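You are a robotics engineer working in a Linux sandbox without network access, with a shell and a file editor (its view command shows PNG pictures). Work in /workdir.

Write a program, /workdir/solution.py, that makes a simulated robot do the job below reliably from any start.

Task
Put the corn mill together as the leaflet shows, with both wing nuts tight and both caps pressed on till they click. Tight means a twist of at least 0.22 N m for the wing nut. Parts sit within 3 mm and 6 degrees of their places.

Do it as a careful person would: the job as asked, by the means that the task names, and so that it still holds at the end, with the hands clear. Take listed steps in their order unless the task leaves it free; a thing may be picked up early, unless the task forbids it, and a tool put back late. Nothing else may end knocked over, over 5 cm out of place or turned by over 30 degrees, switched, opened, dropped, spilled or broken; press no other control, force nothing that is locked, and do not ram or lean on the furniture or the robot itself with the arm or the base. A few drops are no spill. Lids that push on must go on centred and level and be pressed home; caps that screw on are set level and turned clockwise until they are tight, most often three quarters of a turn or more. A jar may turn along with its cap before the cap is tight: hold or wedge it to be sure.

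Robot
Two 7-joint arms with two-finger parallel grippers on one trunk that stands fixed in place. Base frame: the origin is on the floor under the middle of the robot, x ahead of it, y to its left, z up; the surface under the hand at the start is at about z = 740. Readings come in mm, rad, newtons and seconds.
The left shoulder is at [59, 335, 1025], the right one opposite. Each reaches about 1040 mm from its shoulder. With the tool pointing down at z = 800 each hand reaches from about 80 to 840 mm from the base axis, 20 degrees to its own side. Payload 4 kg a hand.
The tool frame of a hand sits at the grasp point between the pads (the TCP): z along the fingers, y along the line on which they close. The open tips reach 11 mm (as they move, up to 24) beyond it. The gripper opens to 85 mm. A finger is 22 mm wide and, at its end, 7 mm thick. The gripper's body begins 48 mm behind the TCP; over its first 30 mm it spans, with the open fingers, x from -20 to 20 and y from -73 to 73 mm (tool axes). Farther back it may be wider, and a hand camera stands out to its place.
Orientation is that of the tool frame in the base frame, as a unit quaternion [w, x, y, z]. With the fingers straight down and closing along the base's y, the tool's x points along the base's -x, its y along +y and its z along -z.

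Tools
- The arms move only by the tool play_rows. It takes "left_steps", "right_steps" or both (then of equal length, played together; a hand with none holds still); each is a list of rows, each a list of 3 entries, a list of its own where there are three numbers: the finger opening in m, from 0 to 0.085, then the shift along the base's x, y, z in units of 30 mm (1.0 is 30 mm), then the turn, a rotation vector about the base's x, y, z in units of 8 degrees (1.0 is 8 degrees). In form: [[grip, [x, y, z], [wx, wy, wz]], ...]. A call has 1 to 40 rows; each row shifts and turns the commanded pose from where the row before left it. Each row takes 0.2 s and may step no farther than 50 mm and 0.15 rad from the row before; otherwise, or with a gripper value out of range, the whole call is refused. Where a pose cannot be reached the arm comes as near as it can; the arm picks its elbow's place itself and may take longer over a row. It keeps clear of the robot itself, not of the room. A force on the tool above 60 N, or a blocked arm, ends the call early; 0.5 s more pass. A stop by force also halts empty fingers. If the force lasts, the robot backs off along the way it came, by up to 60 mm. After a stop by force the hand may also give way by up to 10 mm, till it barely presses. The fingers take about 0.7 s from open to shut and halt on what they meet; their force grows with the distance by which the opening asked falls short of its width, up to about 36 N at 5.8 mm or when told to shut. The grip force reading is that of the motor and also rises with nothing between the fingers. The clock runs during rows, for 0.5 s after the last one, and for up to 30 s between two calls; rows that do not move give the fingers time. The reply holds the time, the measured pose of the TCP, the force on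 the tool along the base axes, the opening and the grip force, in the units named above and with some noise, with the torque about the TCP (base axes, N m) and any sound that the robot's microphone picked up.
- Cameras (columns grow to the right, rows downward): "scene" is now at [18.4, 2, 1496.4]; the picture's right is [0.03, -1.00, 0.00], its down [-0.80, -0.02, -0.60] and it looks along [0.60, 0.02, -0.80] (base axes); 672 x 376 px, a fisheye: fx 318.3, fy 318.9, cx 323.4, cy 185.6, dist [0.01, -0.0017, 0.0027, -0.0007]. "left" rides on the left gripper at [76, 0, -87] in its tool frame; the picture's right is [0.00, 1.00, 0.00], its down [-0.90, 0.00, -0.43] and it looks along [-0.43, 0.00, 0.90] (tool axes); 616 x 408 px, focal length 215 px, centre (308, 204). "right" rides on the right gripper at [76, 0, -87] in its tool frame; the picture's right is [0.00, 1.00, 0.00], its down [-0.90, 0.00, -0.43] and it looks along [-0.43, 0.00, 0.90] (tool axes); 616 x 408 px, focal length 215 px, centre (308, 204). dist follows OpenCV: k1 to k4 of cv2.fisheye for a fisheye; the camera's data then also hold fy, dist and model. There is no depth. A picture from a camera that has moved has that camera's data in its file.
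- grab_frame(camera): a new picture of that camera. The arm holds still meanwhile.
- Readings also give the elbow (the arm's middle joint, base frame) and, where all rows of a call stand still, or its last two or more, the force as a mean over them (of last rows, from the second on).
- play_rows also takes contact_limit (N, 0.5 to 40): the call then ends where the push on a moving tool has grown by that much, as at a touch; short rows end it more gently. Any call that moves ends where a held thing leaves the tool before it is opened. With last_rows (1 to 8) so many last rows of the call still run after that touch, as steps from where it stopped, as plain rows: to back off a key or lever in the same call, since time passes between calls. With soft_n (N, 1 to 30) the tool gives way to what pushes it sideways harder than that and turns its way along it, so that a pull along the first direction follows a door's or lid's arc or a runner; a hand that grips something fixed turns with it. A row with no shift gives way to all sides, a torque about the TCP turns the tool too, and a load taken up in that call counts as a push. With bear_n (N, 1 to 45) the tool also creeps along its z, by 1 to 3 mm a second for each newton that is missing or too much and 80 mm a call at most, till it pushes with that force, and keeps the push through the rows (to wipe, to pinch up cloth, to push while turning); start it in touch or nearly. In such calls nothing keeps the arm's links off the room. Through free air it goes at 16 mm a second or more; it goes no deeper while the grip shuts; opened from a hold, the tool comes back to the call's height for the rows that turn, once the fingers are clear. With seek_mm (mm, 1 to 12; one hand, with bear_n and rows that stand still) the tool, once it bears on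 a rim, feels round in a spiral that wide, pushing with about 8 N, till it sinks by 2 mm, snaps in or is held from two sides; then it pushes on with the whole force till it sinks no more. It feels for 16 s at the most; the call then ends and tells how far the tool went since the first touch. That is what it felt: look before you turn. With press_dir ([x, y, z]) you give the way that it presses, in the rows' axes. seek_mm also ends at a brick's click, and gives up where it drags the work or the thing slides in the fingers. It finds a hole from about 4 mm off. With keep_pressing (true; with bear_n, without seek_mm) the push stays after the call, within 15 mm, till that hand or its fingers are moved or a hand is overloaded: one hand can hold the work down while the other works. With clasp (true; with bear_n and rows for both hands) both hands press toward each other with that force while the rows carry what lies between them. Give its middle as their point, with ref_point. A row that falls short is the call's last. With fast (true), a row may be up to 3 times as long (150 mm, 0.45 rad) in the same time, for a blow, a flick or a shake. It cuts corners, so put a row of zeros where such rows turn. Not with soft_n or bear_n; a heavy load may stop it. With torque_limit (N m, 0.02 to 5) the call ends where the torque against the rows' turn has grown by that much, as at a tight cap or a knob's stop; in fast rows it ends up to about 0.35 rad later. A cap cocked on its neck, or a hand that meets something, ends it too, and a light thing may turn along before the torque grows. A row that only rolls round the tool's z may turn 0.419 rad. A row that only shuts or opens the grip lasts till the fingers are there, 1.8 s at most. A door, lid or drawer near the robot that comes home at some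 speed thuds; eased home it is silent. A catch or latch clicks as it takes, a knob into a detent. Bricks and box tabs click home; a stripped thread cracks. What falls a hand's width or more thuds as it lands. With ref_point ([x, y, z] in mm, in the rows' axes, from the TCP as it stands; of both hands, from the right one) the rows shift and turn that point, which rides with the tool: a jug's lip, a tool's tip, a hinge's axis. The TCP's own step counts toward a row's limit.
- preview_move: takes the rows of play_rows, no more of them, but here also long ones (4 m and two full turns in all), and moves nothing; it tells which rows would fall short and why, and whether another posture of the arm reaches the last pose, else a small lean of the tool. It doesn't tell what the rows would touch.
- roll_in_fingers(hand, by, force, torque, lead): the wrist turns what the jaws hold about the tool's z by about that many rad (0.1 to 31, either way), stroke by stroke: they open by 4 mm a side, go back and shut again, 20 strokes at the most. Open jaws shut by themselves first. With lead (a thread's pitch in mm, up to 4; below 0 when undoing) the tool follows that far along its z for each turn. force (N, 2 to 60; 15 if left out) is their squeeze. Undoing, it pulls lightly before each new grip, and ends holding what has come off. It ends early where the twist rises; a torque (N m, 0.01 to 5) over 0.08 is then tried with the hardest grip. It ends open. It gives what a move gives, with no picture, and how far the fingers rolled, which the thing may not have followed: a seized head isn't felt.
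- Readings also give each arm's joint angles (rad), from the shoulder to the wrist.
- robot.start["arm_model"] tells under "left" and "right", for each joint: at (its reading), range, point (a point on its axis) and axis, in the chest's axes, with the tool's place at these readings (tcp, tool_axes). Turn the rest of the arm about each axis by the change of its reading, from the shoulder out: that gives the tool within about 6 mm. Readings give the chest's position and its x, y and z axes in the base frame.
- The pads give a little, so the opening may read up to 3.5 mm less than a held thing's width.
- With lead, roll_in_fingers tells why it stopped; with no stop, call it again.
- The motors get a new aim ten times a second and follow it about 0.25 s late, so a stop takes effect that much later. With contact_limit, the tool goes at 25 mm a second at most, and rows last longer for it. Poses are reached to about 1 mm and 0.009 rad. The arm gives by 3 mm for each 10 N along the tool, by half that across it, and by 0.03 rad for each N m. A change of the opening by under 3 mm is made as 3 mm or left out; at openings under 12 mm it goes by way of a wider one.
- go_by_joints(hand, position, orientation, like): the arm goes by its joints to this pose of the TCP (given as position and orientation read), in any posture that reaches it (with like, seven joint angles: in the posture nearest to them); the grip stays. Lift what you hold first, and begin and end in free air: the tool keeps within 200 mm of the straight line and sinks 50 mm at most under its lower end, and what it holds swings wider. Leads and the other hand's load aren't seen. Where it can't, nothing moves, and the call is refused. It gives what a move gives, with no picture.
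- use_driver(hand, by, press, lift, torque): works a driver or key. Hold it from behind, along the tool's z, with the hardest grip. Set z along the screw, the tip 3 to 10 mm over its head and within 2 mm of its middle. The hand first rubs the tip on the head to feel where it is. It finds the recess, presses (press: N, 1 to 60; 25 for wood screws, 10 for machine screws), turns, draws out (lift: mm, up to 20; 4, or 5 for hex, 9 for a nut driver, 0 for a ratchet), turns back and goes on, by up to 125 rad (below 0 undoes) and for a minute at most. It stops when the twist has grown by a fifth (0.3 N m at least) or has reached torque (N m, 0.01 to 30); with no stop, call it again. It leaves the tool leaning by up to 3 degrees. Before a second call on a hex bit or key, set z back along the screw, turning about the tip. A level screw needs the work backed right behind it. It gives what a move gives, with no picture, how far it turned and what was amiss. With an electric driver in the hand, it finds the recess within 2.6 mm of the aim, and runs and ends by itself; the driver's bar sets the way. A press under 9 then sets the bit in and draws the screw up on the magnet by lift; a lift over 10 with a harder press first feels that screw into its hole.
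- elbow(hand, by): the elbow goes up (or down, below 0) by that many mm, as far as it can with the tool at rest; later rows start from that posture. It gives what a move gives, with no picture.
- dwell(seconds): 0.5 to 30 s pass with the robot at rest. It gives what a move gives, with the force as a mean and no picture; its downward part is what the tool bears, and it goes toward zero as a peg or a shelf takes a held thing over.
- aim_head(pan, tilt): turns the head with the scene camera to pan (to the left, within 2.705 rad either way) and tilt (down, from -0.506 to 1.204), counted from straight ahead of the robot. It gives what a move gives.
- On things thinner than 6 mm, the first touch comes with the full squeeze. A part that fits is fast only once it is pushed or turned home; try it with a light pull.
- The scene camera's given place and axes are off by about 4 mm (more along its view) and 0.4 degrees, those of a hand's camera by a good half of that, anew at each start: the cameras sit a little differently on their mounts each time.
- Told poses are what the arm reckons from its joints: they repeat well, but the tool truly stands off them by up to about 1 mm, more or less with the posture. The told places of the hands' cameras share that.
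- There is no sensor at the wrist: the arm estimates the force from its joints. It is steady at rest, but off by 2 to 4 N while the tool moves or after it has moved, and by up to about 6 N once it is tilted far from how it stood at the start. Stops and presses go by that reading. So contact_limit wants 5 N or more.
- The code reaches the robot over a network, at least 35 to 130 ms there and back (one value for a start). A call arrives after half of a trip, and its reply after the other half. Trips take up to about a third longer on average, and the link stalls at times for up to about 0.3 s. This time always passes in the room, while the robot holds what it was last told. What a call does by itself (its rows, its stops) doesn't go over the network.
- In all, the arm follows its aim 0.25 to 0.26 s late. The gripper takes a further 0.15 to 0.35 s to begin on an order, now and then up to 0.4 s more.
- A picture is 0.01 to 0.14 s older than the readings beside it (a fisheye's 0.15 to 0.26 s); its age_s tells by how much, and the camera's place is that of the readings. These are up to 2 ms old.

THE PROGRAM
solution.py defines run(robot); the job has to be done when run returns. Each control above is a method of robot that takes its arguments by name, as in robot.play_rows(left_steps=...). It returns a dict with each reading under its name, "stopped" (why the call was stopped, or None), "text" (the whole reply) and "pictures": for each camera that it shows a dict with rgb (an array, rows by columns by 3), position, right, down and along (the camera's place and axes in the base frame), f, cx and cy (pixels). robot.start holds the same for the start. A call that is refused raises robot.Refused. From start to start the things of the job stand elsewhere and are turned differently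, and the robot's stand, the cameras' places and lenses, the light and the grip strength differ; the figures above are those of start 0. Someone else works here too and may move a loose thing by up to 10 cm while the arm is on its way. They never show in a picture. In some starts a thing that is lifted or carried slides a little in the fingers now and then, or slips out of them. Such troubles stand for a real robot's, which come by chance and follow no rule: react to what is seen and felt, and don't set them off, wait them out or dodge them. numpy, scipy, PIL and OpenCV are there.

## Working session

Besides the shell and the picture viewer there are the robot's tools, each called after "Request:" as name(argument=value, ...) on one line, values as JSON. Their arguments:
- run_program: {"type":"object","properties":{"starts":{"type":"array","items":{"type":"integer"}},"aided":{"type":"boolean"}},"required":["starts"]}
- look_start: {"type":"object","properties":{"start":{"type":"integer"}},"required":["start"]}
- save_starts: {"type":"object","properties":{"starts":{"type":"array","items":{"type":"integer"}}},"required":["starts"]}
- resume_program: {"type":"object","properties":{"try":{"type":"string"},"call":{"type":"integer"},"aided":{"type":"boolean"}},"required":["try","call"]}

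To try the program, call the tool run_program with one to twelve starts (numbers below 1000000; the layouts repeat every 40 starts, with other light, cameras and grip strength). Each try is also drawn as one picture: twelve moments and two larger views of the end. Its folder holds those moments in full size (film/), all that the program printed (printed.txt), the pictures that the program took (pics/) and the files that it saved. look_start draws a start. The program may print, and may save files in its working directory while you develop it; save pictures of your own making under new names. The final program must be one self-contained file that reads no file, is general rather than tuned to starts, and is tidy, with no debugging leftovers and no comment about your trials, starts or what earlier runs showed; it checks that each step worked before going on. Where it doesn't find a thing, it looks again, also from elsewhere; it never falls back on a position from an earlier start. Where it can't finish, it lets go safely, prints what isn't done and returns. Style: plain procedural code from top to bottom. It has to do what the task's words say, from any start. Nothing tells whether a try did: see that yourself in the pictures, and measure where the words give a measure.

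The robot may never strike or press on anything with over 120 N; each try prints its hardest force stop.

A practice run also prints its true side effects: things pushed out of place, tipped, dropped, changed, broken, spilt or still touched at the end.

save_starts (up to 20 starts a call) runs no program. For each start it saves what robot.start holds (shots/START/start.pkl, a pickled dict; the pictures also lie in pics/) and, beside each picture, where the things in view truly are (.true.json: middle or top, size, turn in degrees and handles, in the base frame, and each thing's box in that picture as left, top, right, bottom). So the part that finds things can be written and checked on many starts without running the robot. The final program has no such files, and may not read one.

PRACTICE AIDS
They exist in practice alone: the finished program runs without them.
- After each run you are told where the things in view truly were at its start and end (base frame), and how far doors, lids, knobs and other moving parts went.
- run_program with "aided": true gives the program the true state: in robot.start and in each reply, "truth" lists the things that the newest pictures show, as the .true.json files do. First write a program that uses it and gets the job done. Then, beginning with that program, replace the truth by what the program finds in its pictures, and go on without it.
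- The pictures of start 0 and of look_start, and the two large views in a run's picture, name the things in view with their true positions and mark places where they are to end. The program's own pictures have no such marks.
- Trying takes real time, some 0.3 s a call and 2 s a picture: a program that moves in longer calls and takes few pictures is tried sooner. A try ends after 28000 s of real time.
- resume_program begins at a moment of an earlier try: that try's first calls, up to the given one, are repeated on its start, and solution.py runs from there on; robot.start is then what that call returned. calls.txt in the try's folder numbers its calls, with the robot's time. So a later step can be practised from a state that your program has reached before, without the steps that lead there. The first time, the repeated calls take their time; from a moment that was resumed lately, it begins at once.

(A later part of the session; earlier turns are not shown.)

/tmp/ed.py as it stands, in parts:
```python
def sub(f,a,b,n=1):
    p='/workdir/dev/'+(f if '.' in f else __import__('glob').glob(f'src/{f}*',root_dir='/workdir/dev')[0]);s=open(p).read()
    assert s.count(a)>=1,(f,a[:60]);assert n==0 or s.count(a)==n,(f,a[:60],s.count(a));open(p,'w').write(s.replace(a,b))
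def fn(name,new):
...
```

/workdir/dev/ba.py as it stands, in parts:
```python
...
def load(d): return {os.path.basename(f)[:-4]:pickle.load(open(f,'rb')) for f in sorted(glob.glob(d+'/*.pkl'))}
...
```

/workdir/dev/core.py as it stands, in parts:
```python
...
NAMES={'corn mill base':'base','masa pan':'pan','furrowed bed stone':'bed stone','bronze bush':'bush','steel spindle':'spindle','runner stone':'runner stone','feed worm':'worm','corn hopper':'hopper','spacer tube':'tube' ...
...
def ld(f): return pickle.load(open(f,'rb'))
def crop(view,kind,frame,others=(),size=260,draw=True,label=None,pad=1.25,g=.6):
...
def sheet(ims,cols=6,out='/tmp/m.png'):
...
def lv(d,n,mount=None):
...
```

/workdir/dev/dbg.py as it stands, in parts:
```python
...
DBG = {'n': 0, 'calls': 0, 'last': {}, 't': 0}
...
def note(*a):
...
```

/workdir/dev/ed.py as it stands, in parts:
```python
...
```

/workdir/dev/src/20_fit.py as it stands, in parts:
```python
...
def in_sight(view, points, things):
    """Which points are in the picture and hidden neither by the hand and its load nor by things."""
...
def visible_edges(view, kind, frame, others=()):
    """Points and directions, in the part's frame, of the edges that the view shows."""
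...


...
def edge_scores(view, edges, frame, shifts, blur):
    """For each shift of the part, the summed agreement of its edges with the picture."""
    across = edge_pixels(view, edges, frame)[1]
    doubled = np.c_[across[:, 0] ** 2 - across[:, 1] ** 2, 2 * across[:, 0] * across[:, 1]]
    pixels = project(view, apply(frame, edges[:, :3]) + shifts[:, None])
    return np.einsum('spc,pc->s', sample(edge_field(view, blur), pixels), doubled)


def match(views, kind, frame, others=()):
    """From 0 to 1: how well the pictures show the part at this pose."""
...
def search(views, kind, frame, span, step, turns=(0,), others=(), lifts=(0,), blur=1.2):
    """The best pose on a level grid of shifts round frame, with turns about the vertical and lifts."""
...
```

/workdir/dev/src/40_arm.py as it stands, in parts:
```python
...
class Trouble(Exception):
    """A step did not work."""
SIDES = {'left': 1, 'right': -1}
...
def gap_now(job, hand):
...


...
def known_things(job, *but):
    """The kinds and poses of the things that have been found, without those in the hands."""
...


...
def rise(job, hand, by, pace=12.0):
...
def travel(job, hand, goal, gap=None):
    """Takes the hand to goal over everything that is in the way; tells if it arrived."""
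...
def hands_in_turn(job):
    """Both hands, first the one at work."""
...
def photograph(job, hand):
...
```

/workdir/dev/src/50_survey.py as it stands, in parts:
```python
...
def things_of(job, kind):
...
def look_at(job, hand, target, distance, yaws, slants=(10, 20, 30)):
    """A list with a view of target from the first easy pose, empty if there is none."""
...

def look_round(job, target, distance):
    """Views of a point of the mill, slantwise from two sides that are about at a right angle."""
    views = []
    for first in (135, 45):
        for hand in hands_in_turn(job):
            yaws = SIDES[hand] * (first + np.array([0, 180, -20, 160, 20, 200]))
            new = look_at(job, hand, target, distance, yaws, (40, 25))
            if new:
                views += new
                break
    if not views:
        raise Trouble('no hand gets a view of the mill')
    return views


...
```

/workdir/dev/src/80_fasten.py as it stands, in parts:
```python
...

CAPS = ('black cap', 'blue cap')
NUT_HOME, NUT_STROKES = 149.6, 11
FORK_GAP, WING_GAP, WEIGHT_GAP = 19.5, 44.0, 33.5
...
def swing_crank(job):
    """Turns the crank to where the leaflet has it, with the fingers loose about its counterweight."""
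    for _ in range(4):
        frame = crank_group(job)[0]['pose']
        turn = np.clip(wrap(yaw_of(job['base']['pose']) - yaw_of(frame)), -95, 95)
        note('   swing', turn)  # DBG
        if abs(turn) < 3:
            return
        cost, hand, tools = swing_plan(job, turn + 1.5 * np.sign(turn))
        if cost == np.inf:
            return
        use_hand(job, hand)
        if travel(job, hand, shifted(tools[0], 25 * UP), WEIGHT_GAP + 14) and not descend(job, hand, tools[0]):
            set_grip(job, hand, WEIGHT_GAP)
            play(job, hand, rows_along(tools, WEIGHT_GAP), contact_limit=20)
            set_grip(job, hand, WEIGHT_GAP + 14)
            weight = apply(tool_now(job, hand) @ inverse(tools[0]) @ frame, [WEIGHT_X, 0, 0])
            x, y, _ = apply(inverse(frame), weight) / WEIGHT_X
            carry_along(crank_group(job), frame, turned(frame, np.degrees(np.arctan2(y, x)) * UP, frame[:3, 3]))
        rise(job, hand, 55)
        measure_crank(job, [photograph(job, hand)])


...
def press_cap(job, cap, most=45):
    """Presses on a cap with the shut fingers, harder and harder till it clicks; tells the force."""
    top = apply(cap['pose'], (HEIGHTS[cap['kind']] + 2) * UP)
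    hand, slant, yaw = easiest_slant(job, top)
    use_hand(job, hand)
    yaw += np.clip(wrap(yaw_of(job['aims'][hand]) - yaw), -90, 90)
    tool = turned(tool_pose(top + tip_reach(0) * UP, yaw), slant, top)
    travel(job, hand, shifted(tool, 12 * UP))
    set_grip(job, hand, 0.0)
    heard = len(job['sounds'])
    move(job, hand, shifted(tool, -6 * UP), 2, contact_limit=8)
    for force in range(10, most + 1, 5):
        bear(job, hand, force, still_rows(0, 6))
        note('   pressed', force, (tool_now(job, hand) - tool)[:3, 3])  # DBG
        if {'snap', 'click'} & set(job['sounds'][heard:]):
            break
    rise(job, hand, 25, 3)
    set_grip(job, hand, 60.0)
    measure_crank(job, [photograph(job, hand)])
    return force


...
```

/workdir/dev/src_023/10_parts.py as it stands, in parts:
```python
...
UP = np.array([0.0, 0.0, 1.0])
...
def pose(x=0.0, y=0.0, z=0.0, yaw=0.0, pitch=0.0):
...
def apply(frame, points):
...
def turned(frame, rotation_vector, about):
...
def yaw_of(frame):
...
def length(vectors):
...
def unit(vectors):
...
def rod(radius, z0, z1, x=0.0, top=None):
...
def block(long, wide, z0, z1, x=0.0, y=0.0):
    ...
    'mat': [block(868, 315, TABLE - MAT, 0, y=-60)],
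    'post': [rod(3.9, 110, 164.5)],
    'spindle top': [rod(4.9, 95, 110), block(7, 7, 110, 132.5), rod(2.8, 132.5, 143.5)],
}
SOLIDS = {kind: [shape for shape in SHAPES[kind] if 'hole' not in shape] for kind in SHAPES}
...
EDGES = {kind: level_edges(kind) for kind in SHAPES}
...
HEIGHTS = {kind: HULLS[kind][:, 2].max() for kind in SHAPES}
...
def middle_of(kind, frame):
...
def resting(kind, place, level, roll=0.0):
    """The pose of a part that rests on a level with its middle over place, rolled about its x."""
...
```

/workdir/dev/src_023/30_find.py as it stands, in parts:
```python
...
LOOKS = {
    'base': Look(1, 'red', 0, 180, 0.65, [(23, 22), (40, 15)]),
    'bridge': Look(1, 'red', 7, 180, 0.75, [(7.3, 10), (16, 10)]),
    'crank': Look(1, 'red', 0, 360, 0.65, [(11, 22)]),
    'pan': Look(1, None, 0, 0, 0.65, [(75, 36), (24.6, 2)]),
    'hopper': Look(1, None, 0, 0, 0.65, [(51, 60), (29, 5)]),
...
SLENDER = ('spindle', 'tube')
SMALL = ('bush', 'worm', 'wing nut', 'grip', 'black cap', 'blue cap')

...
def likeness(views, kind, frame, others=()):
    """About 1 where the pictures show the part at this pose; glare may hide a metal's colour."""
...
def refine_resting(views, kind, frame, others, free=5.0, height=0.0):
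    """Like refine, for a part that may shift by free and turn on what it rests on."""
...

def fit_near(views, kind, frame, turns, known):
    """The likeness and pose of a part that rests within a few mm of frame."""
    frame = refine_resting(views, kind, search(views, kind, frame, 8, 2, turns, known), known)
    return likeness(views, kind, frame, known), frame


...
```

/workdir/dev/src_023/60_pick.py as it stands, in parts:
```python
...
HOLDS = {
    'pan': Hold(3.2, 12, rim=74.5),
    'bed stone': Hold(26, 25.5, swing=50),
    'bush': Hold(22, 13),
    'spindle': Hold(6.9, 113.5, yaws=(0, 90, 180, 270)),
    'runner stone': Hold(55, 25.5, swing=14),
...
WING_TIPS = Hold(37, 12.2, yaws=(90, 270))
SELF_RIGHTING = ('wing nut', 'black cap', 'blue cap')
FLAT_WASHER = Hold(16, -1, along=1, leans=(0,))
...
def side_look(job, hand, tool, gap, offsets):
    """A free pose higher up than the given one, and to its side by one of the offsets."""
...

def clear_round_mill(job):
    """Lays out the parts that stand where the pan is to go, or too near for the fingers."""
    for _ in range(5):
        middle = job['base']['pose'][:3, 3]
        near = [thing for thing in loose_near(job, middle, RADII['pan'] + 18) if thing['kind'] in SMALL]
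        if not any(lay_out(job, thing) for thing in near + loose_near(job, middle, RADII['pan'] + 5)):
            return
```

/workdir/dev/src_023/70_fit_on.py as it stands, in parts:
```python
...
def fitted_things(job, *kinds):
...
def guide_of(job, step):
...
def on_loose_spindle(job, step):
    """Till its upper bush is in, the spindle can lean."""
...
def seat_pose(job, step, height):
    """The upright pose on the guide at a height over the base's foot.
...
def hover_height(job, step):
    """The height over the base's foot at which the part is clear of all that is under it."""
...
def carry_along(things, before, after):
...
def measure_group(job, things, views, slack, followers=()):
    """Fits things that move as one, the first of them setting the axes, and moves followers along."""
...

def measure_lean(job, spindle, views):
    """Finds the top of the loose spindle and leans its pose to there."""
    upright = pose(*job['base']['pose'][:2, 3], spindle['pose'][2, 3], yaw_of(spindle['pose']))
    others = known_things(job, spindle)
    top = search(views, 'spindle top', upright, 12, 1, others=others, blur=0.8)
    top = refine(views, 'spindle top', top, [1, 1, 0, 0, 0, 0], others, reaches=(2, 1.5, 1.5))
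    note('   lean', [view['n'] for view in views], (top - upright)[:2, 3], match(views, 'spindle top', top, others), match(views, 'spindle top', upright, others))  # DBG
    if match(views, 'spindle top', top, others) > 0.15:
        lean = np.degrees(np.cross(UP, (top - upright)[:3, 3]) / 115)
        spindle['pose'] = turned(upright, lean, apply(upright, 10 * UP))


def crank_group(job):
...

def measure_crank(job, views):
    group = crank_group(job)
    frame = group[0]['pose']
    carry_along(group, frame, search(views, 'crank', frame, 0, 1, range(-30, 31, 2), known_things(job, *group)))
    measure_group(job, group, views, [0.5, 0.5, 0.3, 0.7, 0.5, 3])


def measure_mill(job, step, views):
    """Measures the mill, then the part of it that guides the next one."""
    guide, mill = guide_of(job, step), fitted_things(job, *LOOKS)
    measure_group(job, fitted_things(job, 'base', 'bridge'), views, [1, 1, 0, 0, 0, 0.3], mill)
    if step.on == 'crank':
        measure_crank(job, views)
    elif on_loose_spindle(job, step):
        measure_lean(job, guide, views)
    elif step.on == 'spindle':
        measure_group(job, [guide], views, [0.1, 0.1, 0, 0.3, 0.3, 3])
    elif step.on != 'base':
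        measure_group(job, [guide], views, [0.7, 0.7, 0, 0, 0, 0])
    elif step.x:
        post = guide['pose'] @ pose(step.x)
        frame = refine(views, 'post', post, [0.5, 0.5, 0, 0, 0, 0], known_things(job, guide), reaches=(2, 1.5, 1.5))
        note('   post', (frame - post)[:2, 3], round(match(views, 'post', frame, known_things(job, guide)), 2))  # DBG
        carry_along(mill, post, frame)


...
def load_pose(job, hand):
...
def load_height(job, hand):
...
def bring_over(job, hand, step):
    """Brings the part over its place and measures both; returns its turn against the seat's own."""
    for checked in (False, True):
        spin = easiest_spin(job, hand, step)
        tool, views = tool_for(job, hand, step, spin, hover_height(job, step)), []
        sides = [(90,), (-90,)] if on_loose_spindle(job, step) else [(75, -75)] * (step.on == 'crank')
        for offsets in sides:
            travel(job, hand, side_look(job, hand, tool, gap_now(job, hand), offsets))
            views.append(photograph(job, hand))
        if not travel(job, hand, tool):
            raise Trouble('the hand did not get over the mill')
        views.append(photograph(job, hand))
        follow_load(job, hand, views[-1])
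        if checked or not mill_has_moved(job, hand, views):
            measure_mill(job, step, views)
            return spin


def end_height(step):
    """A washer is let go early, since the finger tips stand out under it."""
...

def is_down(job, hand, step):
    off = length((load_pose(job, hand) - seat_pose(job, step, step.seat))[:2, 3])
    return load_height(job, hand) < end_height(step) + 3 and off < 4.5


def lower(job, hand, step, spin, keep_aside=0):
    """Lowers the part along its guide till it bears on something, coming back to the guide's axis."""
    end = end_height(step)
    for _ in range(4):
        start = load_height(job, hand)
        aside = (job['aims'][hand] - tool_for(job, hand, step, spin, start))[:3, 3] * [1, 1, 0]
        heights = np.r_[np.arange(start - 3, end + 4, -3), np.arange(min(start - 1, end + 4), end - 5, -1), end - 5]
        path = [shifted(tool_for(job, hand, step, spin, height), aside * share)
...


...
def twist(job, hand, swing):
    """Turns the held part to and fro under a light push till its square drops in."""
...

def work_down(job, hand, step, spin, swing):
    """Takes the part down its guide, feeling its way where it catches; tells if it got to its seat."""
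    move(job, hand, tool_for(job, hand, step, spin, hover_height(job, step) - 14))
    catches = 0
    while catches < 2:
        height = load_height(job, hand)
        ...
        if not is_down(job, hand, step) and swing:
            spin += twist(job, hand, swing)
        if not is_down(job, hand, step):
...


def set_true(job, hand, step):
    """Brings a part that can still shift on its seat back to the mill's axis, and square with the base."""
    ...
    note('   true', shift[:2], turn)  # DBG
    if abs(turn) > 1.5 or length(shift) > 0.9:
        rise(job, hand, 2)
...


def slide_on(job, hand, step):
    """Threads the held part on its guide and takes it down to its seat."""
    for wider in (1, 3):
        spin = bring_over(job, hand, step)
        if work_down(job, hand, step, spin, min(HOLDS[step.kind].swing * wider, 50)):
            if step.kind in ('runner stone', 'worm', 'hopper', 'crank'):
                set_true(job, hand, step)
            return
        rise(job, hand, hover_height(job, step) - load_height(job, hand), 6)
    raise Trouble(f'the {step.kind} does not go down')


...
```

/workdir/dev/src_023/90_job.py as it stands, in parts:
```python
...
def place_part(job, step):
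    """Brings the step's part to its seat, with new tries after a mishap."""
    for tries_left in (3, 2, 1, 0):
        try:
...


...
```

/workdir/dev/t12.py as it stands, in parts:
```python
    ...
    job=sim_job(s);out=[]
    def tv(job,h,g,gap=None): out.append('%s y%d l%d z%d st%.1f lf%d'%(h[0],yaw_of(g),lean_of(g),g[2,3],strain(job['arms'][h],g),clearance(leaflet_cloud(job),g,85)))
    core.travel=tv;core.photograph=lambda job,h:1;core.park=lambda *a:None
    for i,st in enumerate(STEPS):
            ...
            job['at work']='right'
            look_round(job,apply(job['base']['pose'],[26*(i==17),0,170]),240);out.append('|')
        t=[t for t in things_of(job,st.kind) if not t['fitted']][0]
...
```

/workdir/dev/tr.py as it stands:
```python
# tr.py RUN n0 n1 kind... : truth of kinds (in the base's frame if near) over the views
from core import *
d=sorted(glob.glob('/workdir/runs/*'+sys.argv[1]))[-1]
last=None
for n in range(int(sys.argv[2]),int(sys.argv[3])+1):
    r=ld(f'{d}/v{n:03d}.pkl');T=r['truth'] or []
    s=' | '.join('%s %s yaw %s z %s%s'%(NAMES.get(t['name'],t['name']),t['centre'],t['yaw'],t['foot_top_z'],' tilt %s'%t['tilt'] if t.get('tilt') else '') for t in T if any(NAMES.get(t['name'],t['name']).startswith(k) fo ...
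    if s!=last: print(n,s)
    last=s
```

```bash
cd /workdir/dev && export OMP_NUM_THREADS=1 && cat > /tmp/e.py <<'E'
import sys;sys.path.insert(0,'/workdir/dev')
from ed import *
fn('look_round','''
def look_round(job, target, distance):
    """Views of a point of the mill, slantwise from two sides that are about at a right angle."""
    views, side = [], 45
    for hand, _ in itertools.product(hands_in_turn(job), range(2)):
        if len(views) < 2:
            side = (yaw_of(views[0]['tool']) if views else side) + 90
            yaws = SIDES[hand] * (side + np.array([0, 180, -20, 160, 20, 200]))
            views += look_at(job, hand, target, distance, yaws, (40, 25))
    if not views:
        raise Trouble('no hand gets a view of the mill')
    return views
''')
sub('20',"apply(frame, edges[:, :3]) + shifts[:, None])","apply(frame, edges[:, :3]) + shifts.reshape(len(shifts), -1, 3))")
sub('20','"""For each shift of the part, the summed','"""For each shift of the part, or of its points one by one, the summed')
sub('10',"""    'spindle top': [rod(4.9, 95, 110), block(7, 7, 110, 132.5), rod(2.8, 132.5, 143.5)],
""","")
fn('measure_lean','''
def measure_base(job, views):
    measure_group(job, fitted_things(job, 'base', 'bridge'), views, [1, 1, 0, 0, 0, 0.3], fitted_things(job, *LOOKS))


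def find_lean(job):
    """Looks at the loose spindle with an empty hand, and measures how it leans in its lower bush."""
    spindle, pivot = things_of(job, 'spindle')[0], 10
    views = look_round(job, apply(spindle['pose'], 115 * UP), 230)
    measure_base(job, views)
    upright = pose(*job['base']['pose'][:2, 3], spindle['pose'][2, 3], yaw_of(spindle['pose']))
    line = np.arange(-0.25, 0.25, 0.004)
    slopes, scores = np.array(list(itertools.product(line, line, [0]))), 0
    for view in views:
        edges = visible_edges(view, 'spindle', upright, known_things(job, spindle))
        scores += edge_scores(view, edges, upright, slopes[:, None] * (edges[:, 2:3] - pivot), 0.8)
    spindle['pose'] = turned(upright, np.degrees(np.cross(UP, slopes[scores.argmax()])), apply(upright, pivot * UP))
    note('   lean', [view['n'] for view in views], slopes[scores.argmax()][:2] * 133, match(views, 'spindle', spindle['pose'], known_things(job, spindle)), match(views, 'spindle', upright, known_things(job, spindle)))  # DBG
''')
fn('measure_crank','''
def measure_crank(job, views):
    measure_group(job, crank_group(job), views, [0.5, 0.5, 0.3, 0.7, 0.5, 1.5])


def find_crank(job):
    """Looks at the crank with an empty hand, and measures how it is turned."""
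    group = crank_group(job)
    views = look_round(job, apply(group[0]['pose'], [26, 0, 25]), 260)
    measure_base(job, views)
    frame = group[0]['pose']
    level = pose(*job['base']['pose'][:2, 3], frame[2, 3], yaw_of(frame))
    carry_along(group, frame, search(views, 'crank', level, 0, 1, range(-60, 61, 2), known_things(job, *group)))
    measure_crank(job, views)
''')
sub('70','''    measure_group(job, fitted_things(job, 'base', 'bridge'), views, [1, 1, 0, 0, 0, 0.3], mill)
    if step.on == 'crank':
        measure_crank(job, views)
    elif on_loose_spindle(job, step):
        measure_lean(job, guide, views)
    elif step.on == 'spindle':
        measure_group(job, [guide], views, [0.1, 0.1, 0, 0.3, 0.3, 3])
    elif step.on != 'base':
''','''    measure_base(job, views)
    if step.on == 'crank':
        measure_crank(job, views)
    elif step.on == 'spindle':
        measure_group(job, [guide], views, [0, 0, 0, 0, 0, 3])
    elif step.on != 'base':
''')
sub('70',"""    guide, mill = guide_of(job, step), fitted_things(job, *LOOKS)
    measure_base""","""    guide = guide_of(job, step)
    measure_base""")
sub('70',"carry_along(mill, post, frame)","carry_along(fitted_things(job, *LOOKS), post, frame)")
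E
python3 /tmp/e.py; python3 t12.py $(ls ../runs/02[13]*/ck0.pkl | cut -d/ -f3) 2>&1 | tail -20; grep -h "measured spindle" ../runs/023*/log.txt | cut -c1-110
```

```text
Traceback (most recent call last):
  File "/workdir/dev/t12.py", line 10, in <module>
    look_round(job,apply(job['base']['pose'],[26*(i==17),0,170]),240);out.append('|')
    ~~~~~~~~~~^^^^^^^^^^^^^^^^^^^^^^^^^^^^^^^^^^^^^^^^^^^^^^^^^^^^^^^
  File "/workdir/dev/src/50_survey.py", line 29, in look_round
    side = (yaw_of(views[0]['tool']) if views else side) + 90
                   ~~~~~~~~^^^^^^^^
TypeError: 'int' object is not subscriptable
   measured spindle 40 [-0.78 0.1 -0. ] <-0.2 0.1 48.0 yaw 0.6 tilt 0.3> 0.55
   measured spindle 40 [ 0.49 -0.81 0. ] <0.3 0.7 48.0 yaw 90.3 tilt 0.1> 0.54
   measured spindle 139 [ 0.23 0.25 -0. ] <-0.0 0.0 48.1 yaw -90.7 tilt 0.1> 0.45
   measured spindle 218 [0. 0. 0.] <-0.0 0.0 48.1 yaw -90.7 tilt 0.1> 0
   measured spindle 220 [-0.53 -0.18 0. ] <-0.0 -0.0 48.1 yaw -90.7 tilt 0.1> 0.38
   measured spindle 228 [0. 0. 0.] <-0.0 -0.0 48.1 yaw -90.7 tilt 0.1> 0
   measured spindle 230 [0. 0. 0.] <-0.0 -0.0 48.1 yaw -90.7 tilt 0.1> 0
   measured spindle 44 [-1.05 -0.28 -0. ] <-0.1 0.5 48.0 yaw 0.9 tilt 0.3> 0.47
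   measured spindle 95 [-0.05 0.33 -0. ] <-0.0 0.0 48.1 yaw -0.9 tilt 0.1> 0.56
   measured spindle 149 [0. 0. 0.] <-0.0 0.0 48.1 yaw -0.9 tilt 0.1> 0
   measured spindle 151 [ 0.31 -0.09 -0. ] <-0.0 0.0 48.1 yaw -1.1 tilt 0.1> 0.59
   measured spindle 155 [ 0.68 -0.39 -0. ] <0.0 0.0 48.1 yaw -0.9 tilt 0.4> 0.28
   measured spindle 157 [0. 0. 0.] <0.0 0.0 48.1 yaw -0.9 tilt 0.4> 0
   measured spindle 40 [ 0.02 0.65 -0. ] <-0.7 0.1 48.0 yaw 90.0 tilt 0.3> 0.44
   measured spindle 90 [-0.39 -0.11 -0. ] <0.0 -0.0 48.1 yaw -90.6 tilt 0.2> 0.5
   measured spindle 156 [0. 0. 0.] <0.0 -0.0 48.1 yaw -90.6 tilt 0.2> 0
   measured spindle 158 [ 0.08 0.48 -0. ] <-0.0 -0.0 48.1 yaw -91.1 tilt 0.2> 0.36
   measured spindle 162 [-0.3 -0.29 -0. ] <0.0 -0.0 48.1 yaw -91.3 tilt 0.2> 0.15
   measured spindle 164 [0. 0. 0.] <0.0 -0.0 48.1 yaw -91.3 tilt 0.2> 0
```

```bash
cd /workdir/dev && export OMP_NUM_THREADS=1 && cat > /tmp/e.py <<'E'
import sys;sys.path.insert(0,'/workdir/dev')
from ed import *
sub('70','''    elif step.on == 'spindle':
        measure_group(job, [guide], views, [0, 0, 0, 0, 0, 3])
''','''    elif step.on == 'spindle':
        if not on_loose_spindle(job, step):
            measure_group(job, [guide], views, [0.1, 0.1, 0, 0.3, 0.3, 3])
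''')
sub('70','''def work_down(job, hand, step, spin, swing):''','''def work_down(job, hand, step, spin):''')
sub('70','''    catches = 0
''','''    catches, swing = 0, HOLDS[step.kind].swing
''')
sub('70',"spin += twist(job, hand, swing)","spin += twist(job, hand, min(swing * (1 + 2 * catches), 50))")
fn('slide_on','''
def slide_on(job, hand, step):
    """Threads the held part on its guide and takes it down to its seat; a fixed guide is tried twice."""
    for _ in range(1 if step.on == 'crank' or on_loose_spindle(job, step) else 2):
        if work_down(job, hand, step, bring_over(job, hand, step)):
            if step.kind in ('runner stone', 'worm', 'hopper', 'crank'):
                set_true(job, hand, step)
            return
        rise(job, hand, hover_height(job, step) - load_height(job, hand), 6)
    raise Trouble(f'the {step.kind} does not go down')
''')
fn('is_down','''
def is_down(job, hand, step):
    """A part that sinks past its seat has gone down beside its guide."""
    off = length((load_pose(job, hand) - seat_pose(job, step, step.seat))[:2, 3])
    return step.seat - 7 < load_height(job, hand) < end_height(step) + 3 and off < 4.5
''')
sub('70',"np.arange(min(start - 1, end + 4), end - 5, -1), end - 5]","np.arange(min(start - 1, end + 4), least, -1), least]")
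sub('70',"""    end = end_height(step)
    for _ in range(4):""","""    end = end_height(step)
    least = end - (9 if step.on == 'crank' else 5)
    for _ in range(4):""")
sub('70',"length(shift) > 0.9","length(shift) > 1.5")
sub('90',"""                clear_round_mill(job)
""","""                clear_round_mill(job)
            elif step.on == 'crank':
                find_crank(job)
            elif on_loose_spindle(job, step):
                find_lean(job)
""")
sub('90',"(3, 2, 1, 0)","(4, 3, 2, 1, 0)")
sub('70',"""        sides = [(90,), (-90,)] if on_loose_spindle(job, step) else [(75, -75)] * (step.on == 'crank')
        for offsets in sides:
            travel(job, hand, side_look(job, hand, tool, gap_now(job, hand), offsets))
""","""        if step.on == 'crank':
            travel(job, hand, side_look(job, hand, tool, gap_now(job, hand), (75, -75)))
""")
sub('80',"""    for _ in range(4):
        frame = crank_group""","""    for _ in range(4):
        find_crank(job)
        frame = crank_group""")
sub('80',"""        rise(job, hand, 55)
        measure_crank(job, [photograph(job, hand)])
""","""        rise(job, hand, 55)
""")
sub('80',"""    measure_crank(job, [photograph(job, hand)])
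    return force""","""    return force""")
E
python3 /tmp/e.py; sed -i 's/core.photograph=lambda job,h:1/core.photograph=lambda job,h:{"tool":job["_"]}/; s/gap=None): out/gap=None): job["_"]=g;out/' t12.py; python3 t12.py $(ls ../runs/02[13]*/ck0.pkl | cut -d/ -f3) 2>&1 | tail -20 | cut -c1-150; python3 tr.py 023_start16 1 60 black | cut -c1-200; python3 vw.py 023_start16 47:black 52:black 53:black 1:black 2:black 3:black
```

```text
021_start0 [671.  62.] r y-24 l29 z1066 st1.7 lf35  r y65 l29 z1066 st0.0 lf35  |  r y-24 l29 z1066 st0.4 lf35  r y65 l14 z1039 st0.0 lf35  |
021_start13 [606.  47.] r y-24 l14 z1039 st0.0 lf35  r y65 l14 z1039 st0.0 lf35  |  r y-24 l14 z1039 st0.0 lf35  r y65 l14 z1039 st0.0 lf35  |
021_start19 [740.  79.] r y44 l29 z1066 st0.7 lf35  l y-45 l29 z1066 st0.0 lf35  |  r y44 l29 z1066 st0.5 lf35  l y-45 l29 z1066 st0.0 lf35  |
021_start2 [519. 126.] r y115 l29 z1066 st0.0 lf35  r y25 l14 z1039 st0.0 lf35  |  r y115 l14 z1039 st0.0 lf35  r y25 l14 z1039 st0.0 lf35  |
021_start3 [642.  62.] r y-24 l29 z1066 st0.3 lf35  r y65 l14 z1039 st0.0 lf35  |  r y-24 l29 z1066 st0.0 lf35  r y65 l14 z1039 st0.0 lf35  |
021_start4 [463. 148.] r y115 l14 z1039 st0.0 lf35  r y25 l14 z1039 st0.0 lf35  |  r y135 l14 z1039 st0.1 lf35  r y44 l29 z1066 st0.1 lf35  |
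021_start5 [583.  99.] r y-24 l29 z1066 st0.2 lf35  r y65 l29 z1066 st0.0 lf35  |  r y-24 l14 z1039 st0.0 lf35  r y65 l14 z1039 st0.0 lf35  |
021_start7 [525.  87.] r y115 l14 z1039 st0.0 lf35  r y25 l14 z1039 st0.0 lf35  |  r y-45 l14 z1039 st0.0 lf35  r y24 l14 z1039 st0.0 lf35  |
021_start8 [604. 162.] r y25 l14 z1039 st0.0 lf35  l y115 l0 z1050 st0.0 lf35  |  r y25 l14 z1039 st0.0 lf35  l y115 l0 z1050 st0.1 lf35  |
021_start9 [484.  95.] r y135 l14 z1039 st0.1 lf35  r y25 l14 z1039 st0.0 lf35  |  r y135 l14 z1039 st0.0 lf35  r y-135 l0 z1050 st0.3 lf35  |
023_start16 [580.  98.] r y-24 l29 z1066 st0.1 lf35  r y65 l29 z1066 st0.0 lf35  |  r y-24 l14 z1039 st0.0 lf35  r y65 l14 z1039 st0.0 lf35  |
023_start19 [740.  79.] r y44 l29 z1066 st0.7 lf35  l y-45 l29 z1066 st0.0 lf35  |  r y44 l29 z1066 st0.5 lf35  l y-45 l29 z1066 st0.0 lf35  |
023_start5 [583.  99.] r y-24 l29 z1066 st0.1 lf35  r y65 l29 z1066 st0.0 lf35  |  r y-24 l14 z1039 st0.0 lf35  r y65 l14 z1039 st0.0 lf35  |
023_start6 [496.  91.] r y135 l0 z1050 st0.2 lf35  r y25 l14 z1039 st0.0 lf35  |  r y135 l14 z1039 st0.0 lf35  r y25 l14 z1039 st0.0 lf35  |
1 
9 black cap [716.0, -122.0, 748.0] yaw 114.0 z [740.0, 757.0] tilt 180
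11 
15 black cap [716.0, -122.0, 748.0] yaw 114.0 z [740.0, 757.0] tilt 180
16 
17 black cap [716.0, -122.0, 748.0] yaw 114.0 z [740.0, 757.0] tilt 180
23 
24 black cap [716.0, -122.0, 748.0] yaw 114.0 z [740.0, 757.0] tilt 180
26 
29 black cap [716.0, -122.0, 748.0] yaw 114.0 z [740.0, 757.0] tilt 180
32 
33 black cap [716.0, -122.0, 748.0] yaw 114.0 z [740.0, 757.0] tilt 180
34 
41 black cap [716.0, -122.0, 748.0] yaw 114.0 z [740.0, 757.0] tilt 180
49 
50 black cap [716.0, -122.0, 748.0] yaw 114.0 z [740.0, 757.0] tilt 180
52 Traceback (most recent call last):
  File "/workdir/dev/vw.py", line 13, in <module>
    t=min([t for t in T if t[0].startswith(k[0].rstrip('+'))],key=lambda t:length(t[1][:3,3]-v['tool'][:3,3]));o=[x for x in T if x is not t]
ValueError: min() iterable argument is empty
```

View /tmp/m.png

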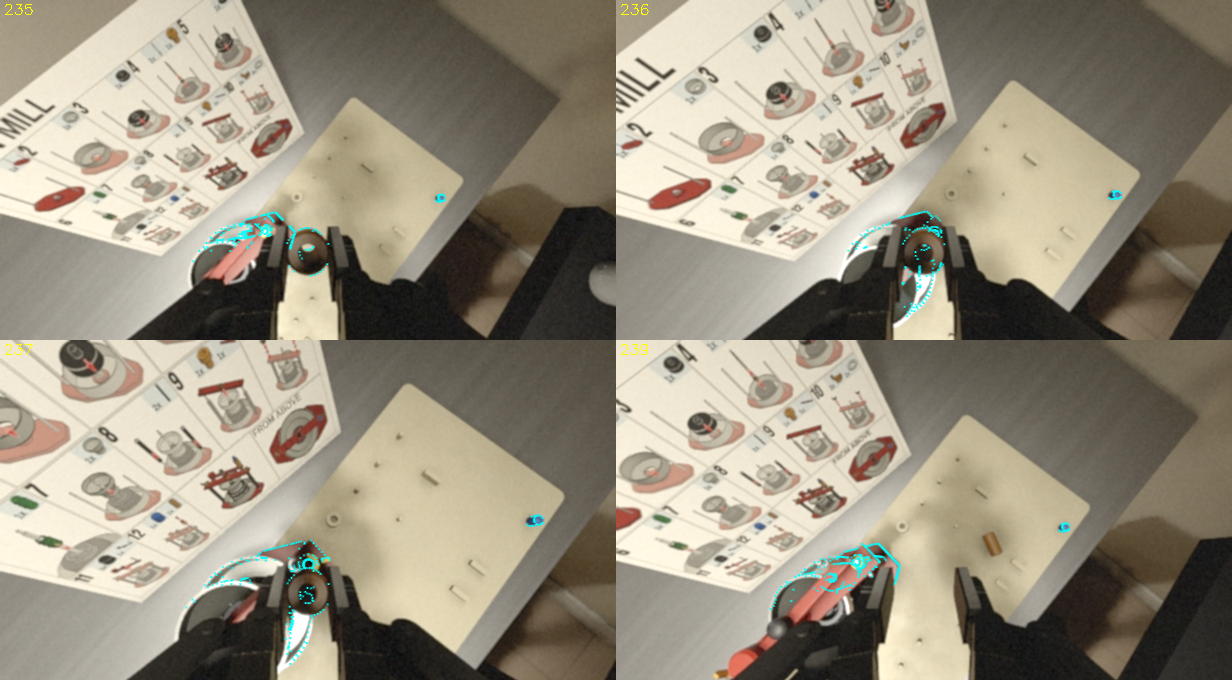

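```bash
cd /workdir/dev && export OMP_NUM_THREADS=1 && cat > /tmp/c.py <<'E'
import sys;sys.path.insert(0,'/workdir/dev')
from core import *
for s in range(20):
    T={}
    for f in glob.glob(f'/workdir/shots/{s}/pics/*.true.json'):
        for t in json.load(open(f))['things']: T[(t['name'],tuple(t['centre']))]=t
    print(s,[(NAMES.get(t['name'],t['name']),t['centre'],t['foot_top_z'],t.get('tilt')) for t in T.values() if (t.get('tilt',0)>4 or t['foot_top_z'][0]<748) and t['name'] in NAMES])
d='/workdir/runs/023_start16';ims=[]
f=resting('black cap',np.array([716,-122.]),740,180)
for n in range(1,60):
    v=lv(d,n)
    if in_sight(v,middle_of('black cap',f)[None],[]).all(): ims.append(crop(v,'black cap',f,size=150,draw=False,label='%d %d'%(n,length(v['camera'][:3,3]-f[:3,3]))))
sheet(ims[:24],8)
E
python3 /tmp/c.py
```

```text
0 []
1 []
2 []
3 []
4 [('grip', [591.0, -180.0, 762.0], [740.0, 784.0], 0)]
5 []
6 [('bush', [389.0, 54.0, 761.0], [749.0, 773.0], 8)]
7 []
8 []
9 []
10 []
11 []
12 []
13 []
14 []
15 []
16 []
17 []
18 []
19 []
```

View /tmp/m.png

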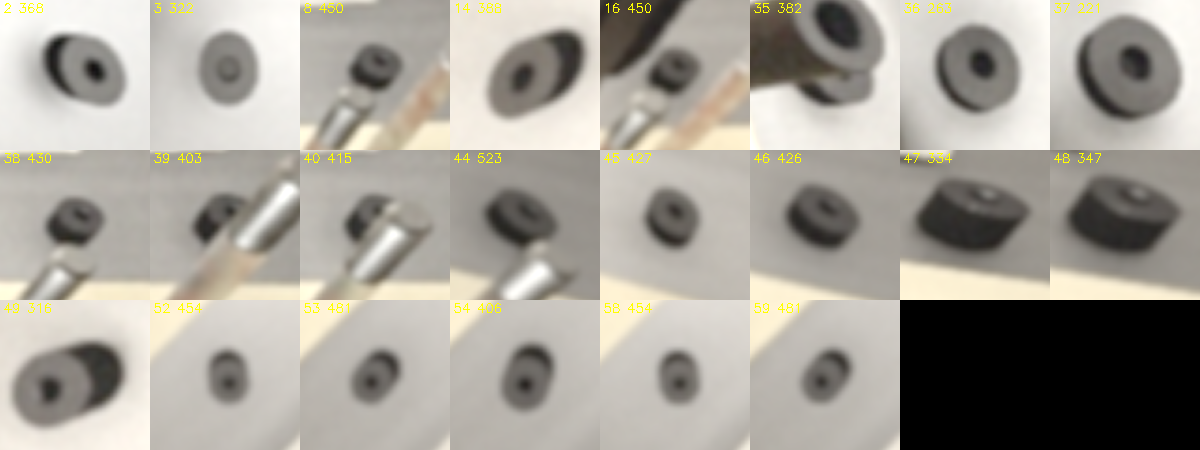

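```bash
cd /workdir && ls runs/023_start16 | grep -v "^v[0-9]" ; grep -h -o '"name": "black spindle cap"[^}]*' shots/16/pics/*.true.json | cut -c1-300; python3 - <<'E'
import json,glob
for s in (14,15,16,17):
  for f in glob.glob(f'/workdir/shots/{s}/pics/*.true.json'):
    for t in json.load(open(f))['things']:
        if 'black' in t['name']: print(s,f[-20:],t)
E
grep -E "black" runs/023_start16/log.txt | head -20
```

```text
calls.txt
ck0.pkl
ck0h.pkl
ck1.pkl
ck1h.pkl
ck2.pkl
ck2h.pkl
ck3.pkl
ck3h.pkl
ck4.pkl
ck4h.pkl
ck5.pkl
ck5h.pkl
film
film.png
log.txt
pics
printed.txt
solution.py
   try black cap [ 715.89 -121.02] 1.06 <716.1 -120.9 740.0 yaw 0.0 tilt 0.0>
found black cap 1.061 <716.1 -120.9 740.0 yaw 0.0 tilt 0.0> [222.02 129.79 -2.5 ]
```

```bash
cd /workdir/dev && export OMP_NUM_THREADS=1 && cat > /tmp/e.py <<'E'
import sys;sys.path.insert(0,'/workdir/dev')
from ed import *
sub('10',"""    'post': [rod(3.9, 110, 164.5)],
""","""    'post': [rod(3.9, 110, 164.5)],
    'cap hole': [rod(2.9, 0, 9)],
""")
sub('80',"CAPS = ('black cap', 'blue cap')\n","")
sub('30',"SMALL = ('bush', 'worm', 'wing nut', 'grip', 'black cap', 'blue cap')","CAPS = ('black cap', 'blue cap')\nSMALL = ('bush', 'worm', 'wing nut', 'grip', *CAPS)")
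sub('60',"('wing nut', 'black cap', 'blue cap')","('wing nut', *CAPS)")
fn('fit_near','''
def hole_evidence(views, frame):
    """Over 0 if views of the foot of a cap at this pose show its hole, under 0 if they show none."""
    rim, evidence = EDGES['cap hole'][EDGES['cap hole'][:, 2] == 0], 0.0
    for view in views:
        facing = unit(frame[:3, 3] - view['camera'][:3, 3]) @ frame[:3, 2]
        if facing > 0.5 and in_sight(view, apply(frame, rim[:, :3]), []).all():
            shifts = apply(frame, list(itertools.product((-1, 0, 1), (-1, 0, 1), [0]))) - frame[:3, 3]
            evidence += facing * (edge_scores(view, rim, frame, shifts, 0.5).max() / len(rim) - 0.2)
    return evidence


def fit_near(views, kind, frame, turns, known):
    """The likeness and pose of a part that rests within a few mm of frame."""
    frame = refine_resting(views, kind, search(views, kind, frame, 8, 2, turns, known), known)
    if kind in CAPS:
        frame = max(frame, frame @ pose(z=HEIGHTS[kind], pitch=180), key=lambda end: hole_evidence(views, end))
    return likeness(views, kind, frame, known), frame
''')
E
python3 /tmp/e.py; cat > /tmp/c.py <<'E'
import sys;sys.path.insert(0,'/workdir/dev')
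from core import *
for r in sys.argv[1:]:
  d='/workdir/runs/'+r
  job=ld(d+'/ck0.pkl')[0]
  for k in CAPS:
    f=things_of(job,k)[0]['pose'];out=[]
    if f is None: continue
    for p in sorted(glob.glob(d+'/v*.pkl')):
        n=int(p[-7:-4]);q=ld(p)
        t=[t for t in q['things'] if t['kind']==k][0]
        if 'held' in t: break
        if length(q['tool'][:3,3]-f[:3,3])>280: continue
        v=lv(d,n,job['mounts'][q['hand']])
        if not in_sight(v,middle_of(k,f)[None],known_things(q|{'loads':{}},t)).all(): continue
        g=refine_resting([v],k,search([v],k,f,8,2),[])
        e=hole_evidence([v],g@pose(z=HEIGHTS[k],pitch=180))
        if e: out.append('%d:%.2f'%(length(v['camera'][:3,3]-f[:3,3]),e))
    print(r,k,' '.join(out),flush=True)
E
python3 /tmp/c.py 023_start16 023_start19 023_start5 023_start6 021_start0 021_start2 021_start3
```

```text
023_start16 black cap 335:0.24 277:0.61 236:0.55 327:0.39
023_start16 blue cap 329:0.42 361:0.24
023_start19 black cap 321:-0.06 267:-0.15 252:-0.11 281:-0.12 259:-0.12 277:-0.12 269:-0.11 235:-0.14 339:-0.03 275:0.04 308:-0.13 292:-0.11 310:-0.13 329:-0.02 346:-0.15 243:0.45 279:-0.09 250:-0.08 222:-0.05 318:0.20 194:0.15 164:0.09 306:-0.09 351:-0.12 347:-0.09 332:-0.11 349:-0.13 333:0.04 303:-0.03 323:0.03 322:0.27 285:-0.05 274:-0.10 260:-0.10 331:-0.04 331:-0.07 331:-0.08 306:-0.07 356:-0.11 350:-0.12 247:0.47 173:0.40 147:-0.33
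023_start19 blue cap 378:0.18 291:0.18 189:0.17 319:0.17 327:0.26 344:0.24 320:0.20 223:0.18 210:0.20 357:0.20 331:0.33 336:0.30 260:0.47 367:0.20 340:0.34 344:0.26 253:0.46 233:0.22 275:0.10 269:0.21 295:0.24 278:0.10 270:0.22 204:-0.15 169:-0.21 236:0.31 323:0.16 315:0.23 241:0.28 168:0.20 146:0.28
023_start5 black cap 346:0.37 347:0.43 372:0.03 344:0.11 317:0.46 343:0.29 369:-0.05 226:0.10 156:-0.11 134:-0.12
023_start5 blue cap 373:0.27 352:0.16 324:0.51 268:0.49 226:0.45 332:0.29 280:0.47 242:0.51 374:0.25 295:0.34 294:0.32 310:0.34 328:0.31 300:0.36 319:0.38 250:0.36 189:0.35 166:0.20 244:0.45 355:0.25 355:0.27 354:0.21 353:0.17 353:0.22 353:0.23 352:0.21 352:0.22 352:0.22 351:0.23 350:0.21 349:0.24 224:0.31 293:0.30 194:0.33 177:0.26 315:0.19 249:0.24 221:0.29 154:-0.15 136:-0.11
023_start6 black cap 341:0.47 337:0.18 343:-0.07 338:0.32 235:0.05 352:0.43 347:0.19 315:0.13 305:0.09 328:0.19 276:0.01 293:0.06 344:0.08 360:-0.01 224:-0.04 366:-0.02 196:0.32 159:0.40 142:0.33 230:-0.16 298:0.36 268:0.31 290:0.35 319:0.15 292:0.11 311:0.13 294:0.09 293:0.09 293:0.09 292:0.09 292:0.07 292:0.10 291:0.09 290:0.10 290:0.09 289:0.09 289:0.09 289:0.08 288:0.10 316:0.05 206:0.13 379:-0.04 229:0.44 159:0.35 138:-0.13
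023_start6 blue cap 329:0.33 354:0.24 337:0.25 302:0.25 308:0.24 276:0.28 266:0.19 281:0.30 189:0.30 152:0.08 234:0.39 162:0.36 141:-0.10
021_start0 black cap 332:0.44 263:-0.12 265:-0.08 301:-0.15 279:-0.14 293:-0.13 369:-0.01 241:-0.14 261:-0.08 218:-0.15 161:0.33 219:-0.14 162:0.32 146:0.10 255:0.36 171:0.28 256:0.36 171:0.02 256:0.36 171:0.27 257:0.35 301:0.48 285:0.36 285:0.37 241:0.35 155:0.16 240:0.36 155:-0.02 243:0.36 161:-0.02 244:0.35 159:-0.01 160:-0.02 244:0.35 160:-0.02 243:0.37 159:-0.05 242:0.34 159:-0.04 243:0.35 159:-0.04 159:-0.03
021_start0 blue cap 325:0.37 311:0.16 215:0.14 311:0.11 216:0.15 204:0.12 192:-0.08 171:-0.09 193:-0.13 171:-0.11 192:-0.08 171:-0.08 192:-0.17 301:0.17 321:0.21 321:0.27 185:-0.11 173:0.00 185:-0.12 173:0.02 189:-0.11 175:0.03 188:-0.12 174:-0.01 175:-0.01 189:-0.13 175:0.01 188:-0.15 175:0.04 189:-0.15 173:0.00 188:-0.10 176:0.01 177:0.01
021_start2 black cap 382:0.33 337:0.33 327:0.26 364:-0.05 370:-0.10 345:-0.10 391:-0.05 376:-0.00 329:0.24 347:-0.05 249:0.02 223:-0.04 239:-0.05 350:0.44 323:0.28 292:0.20 316:0.08 237:0.22 195:-0.03 163:-0.07 277:0.05 298:-0.02 275:0.07 298:0.33 335:0.40 304:0.37 229:0.06 253:0.18 331:-0.01 291:-0.09 309:-0.09 247:0.41 155:0.42 141:0.31 296:0.32 261:0.26 286:0.29
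021_start2 blue cap 333:0.19 358:0.15 345:0.13 228:-0.04 220:0.11 210:0.08 266:0.14 176:-0.04 163:0.03 232:0.41 247:0.46 186:0.29 239:0.44 240:0.44 208:0.40 184:0.30 240:0.45 240:0.42 174:0.13 227:0.23
021_start3 black cap 345:0.49 309:0.44 355:0.07 356:0.04 373:-0.06 370:0.20 326:0.48 331:0.19 238:0.06 204:0.24 166:0.04 148:0.01 245:0.14 221:0.09 237:0.13 356:0.40 333:0.24 303:0.24 354:0.41 333:0.24 302:0.24 248:-0.00 169:-0.07 249:-0.02 169:-0.10 326:0.35 247:-0.03 156:0.14 135:0.10 375:-0.06 261:-0.05 302:0.48 296:0.38 302:0.49 296:0.41 302:0.47 297:0.38 221:0.46 214:0.29 328:0.04 337:0.38 338:0.40 338:0.35
021_start3 blue cap 376:0.50 325:0.58 282:0.59 245:0.57
```

```bash
cd /workdir/dev && export OMP_NUM_THREADS=1 && cat > /tmp/c.py <<'E'
import sys;sys.path.insert(0,'/workdir/dev')
from core import *
ims=[]
for k in CAPS:
 for r in sys.argv[1:]:
    d='/workdir/runs/'+r
    job=ld(d+'/ck0.pkl')[0]
    f=things_of(job,k)[0]['pose'];out=[]
    for p in sorted(glob.glob(d+'/v*.pkl')):
        n=int(p[-7:-4]);q=ld(p)
        t=[t for t in q['things'] if t['kind']==k][0]
        if 'held' in t: break
        if length(q['tool'][:3,3]-f[:3,3])>230: continue
        v=lv(d,n,job['mounts'][q['hand']])
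        if not in_sight(v,middle_of(k,f)[None],known_things(q|{'loads':{}},t)).all(): continue
        out.append(crop(v,k,f,size=150,draw=False,label='%s %d %d'%(r[9:],n,length(v['camera'][:3,3]-f[:3,3]))))
    ims+=out[-4:]
sheet(ims,8)
E
python3 /tmp/c.py 023_start19 023_start5 023_start6 021_start0 021_start2 021_start3
```

```text
(no output)
```

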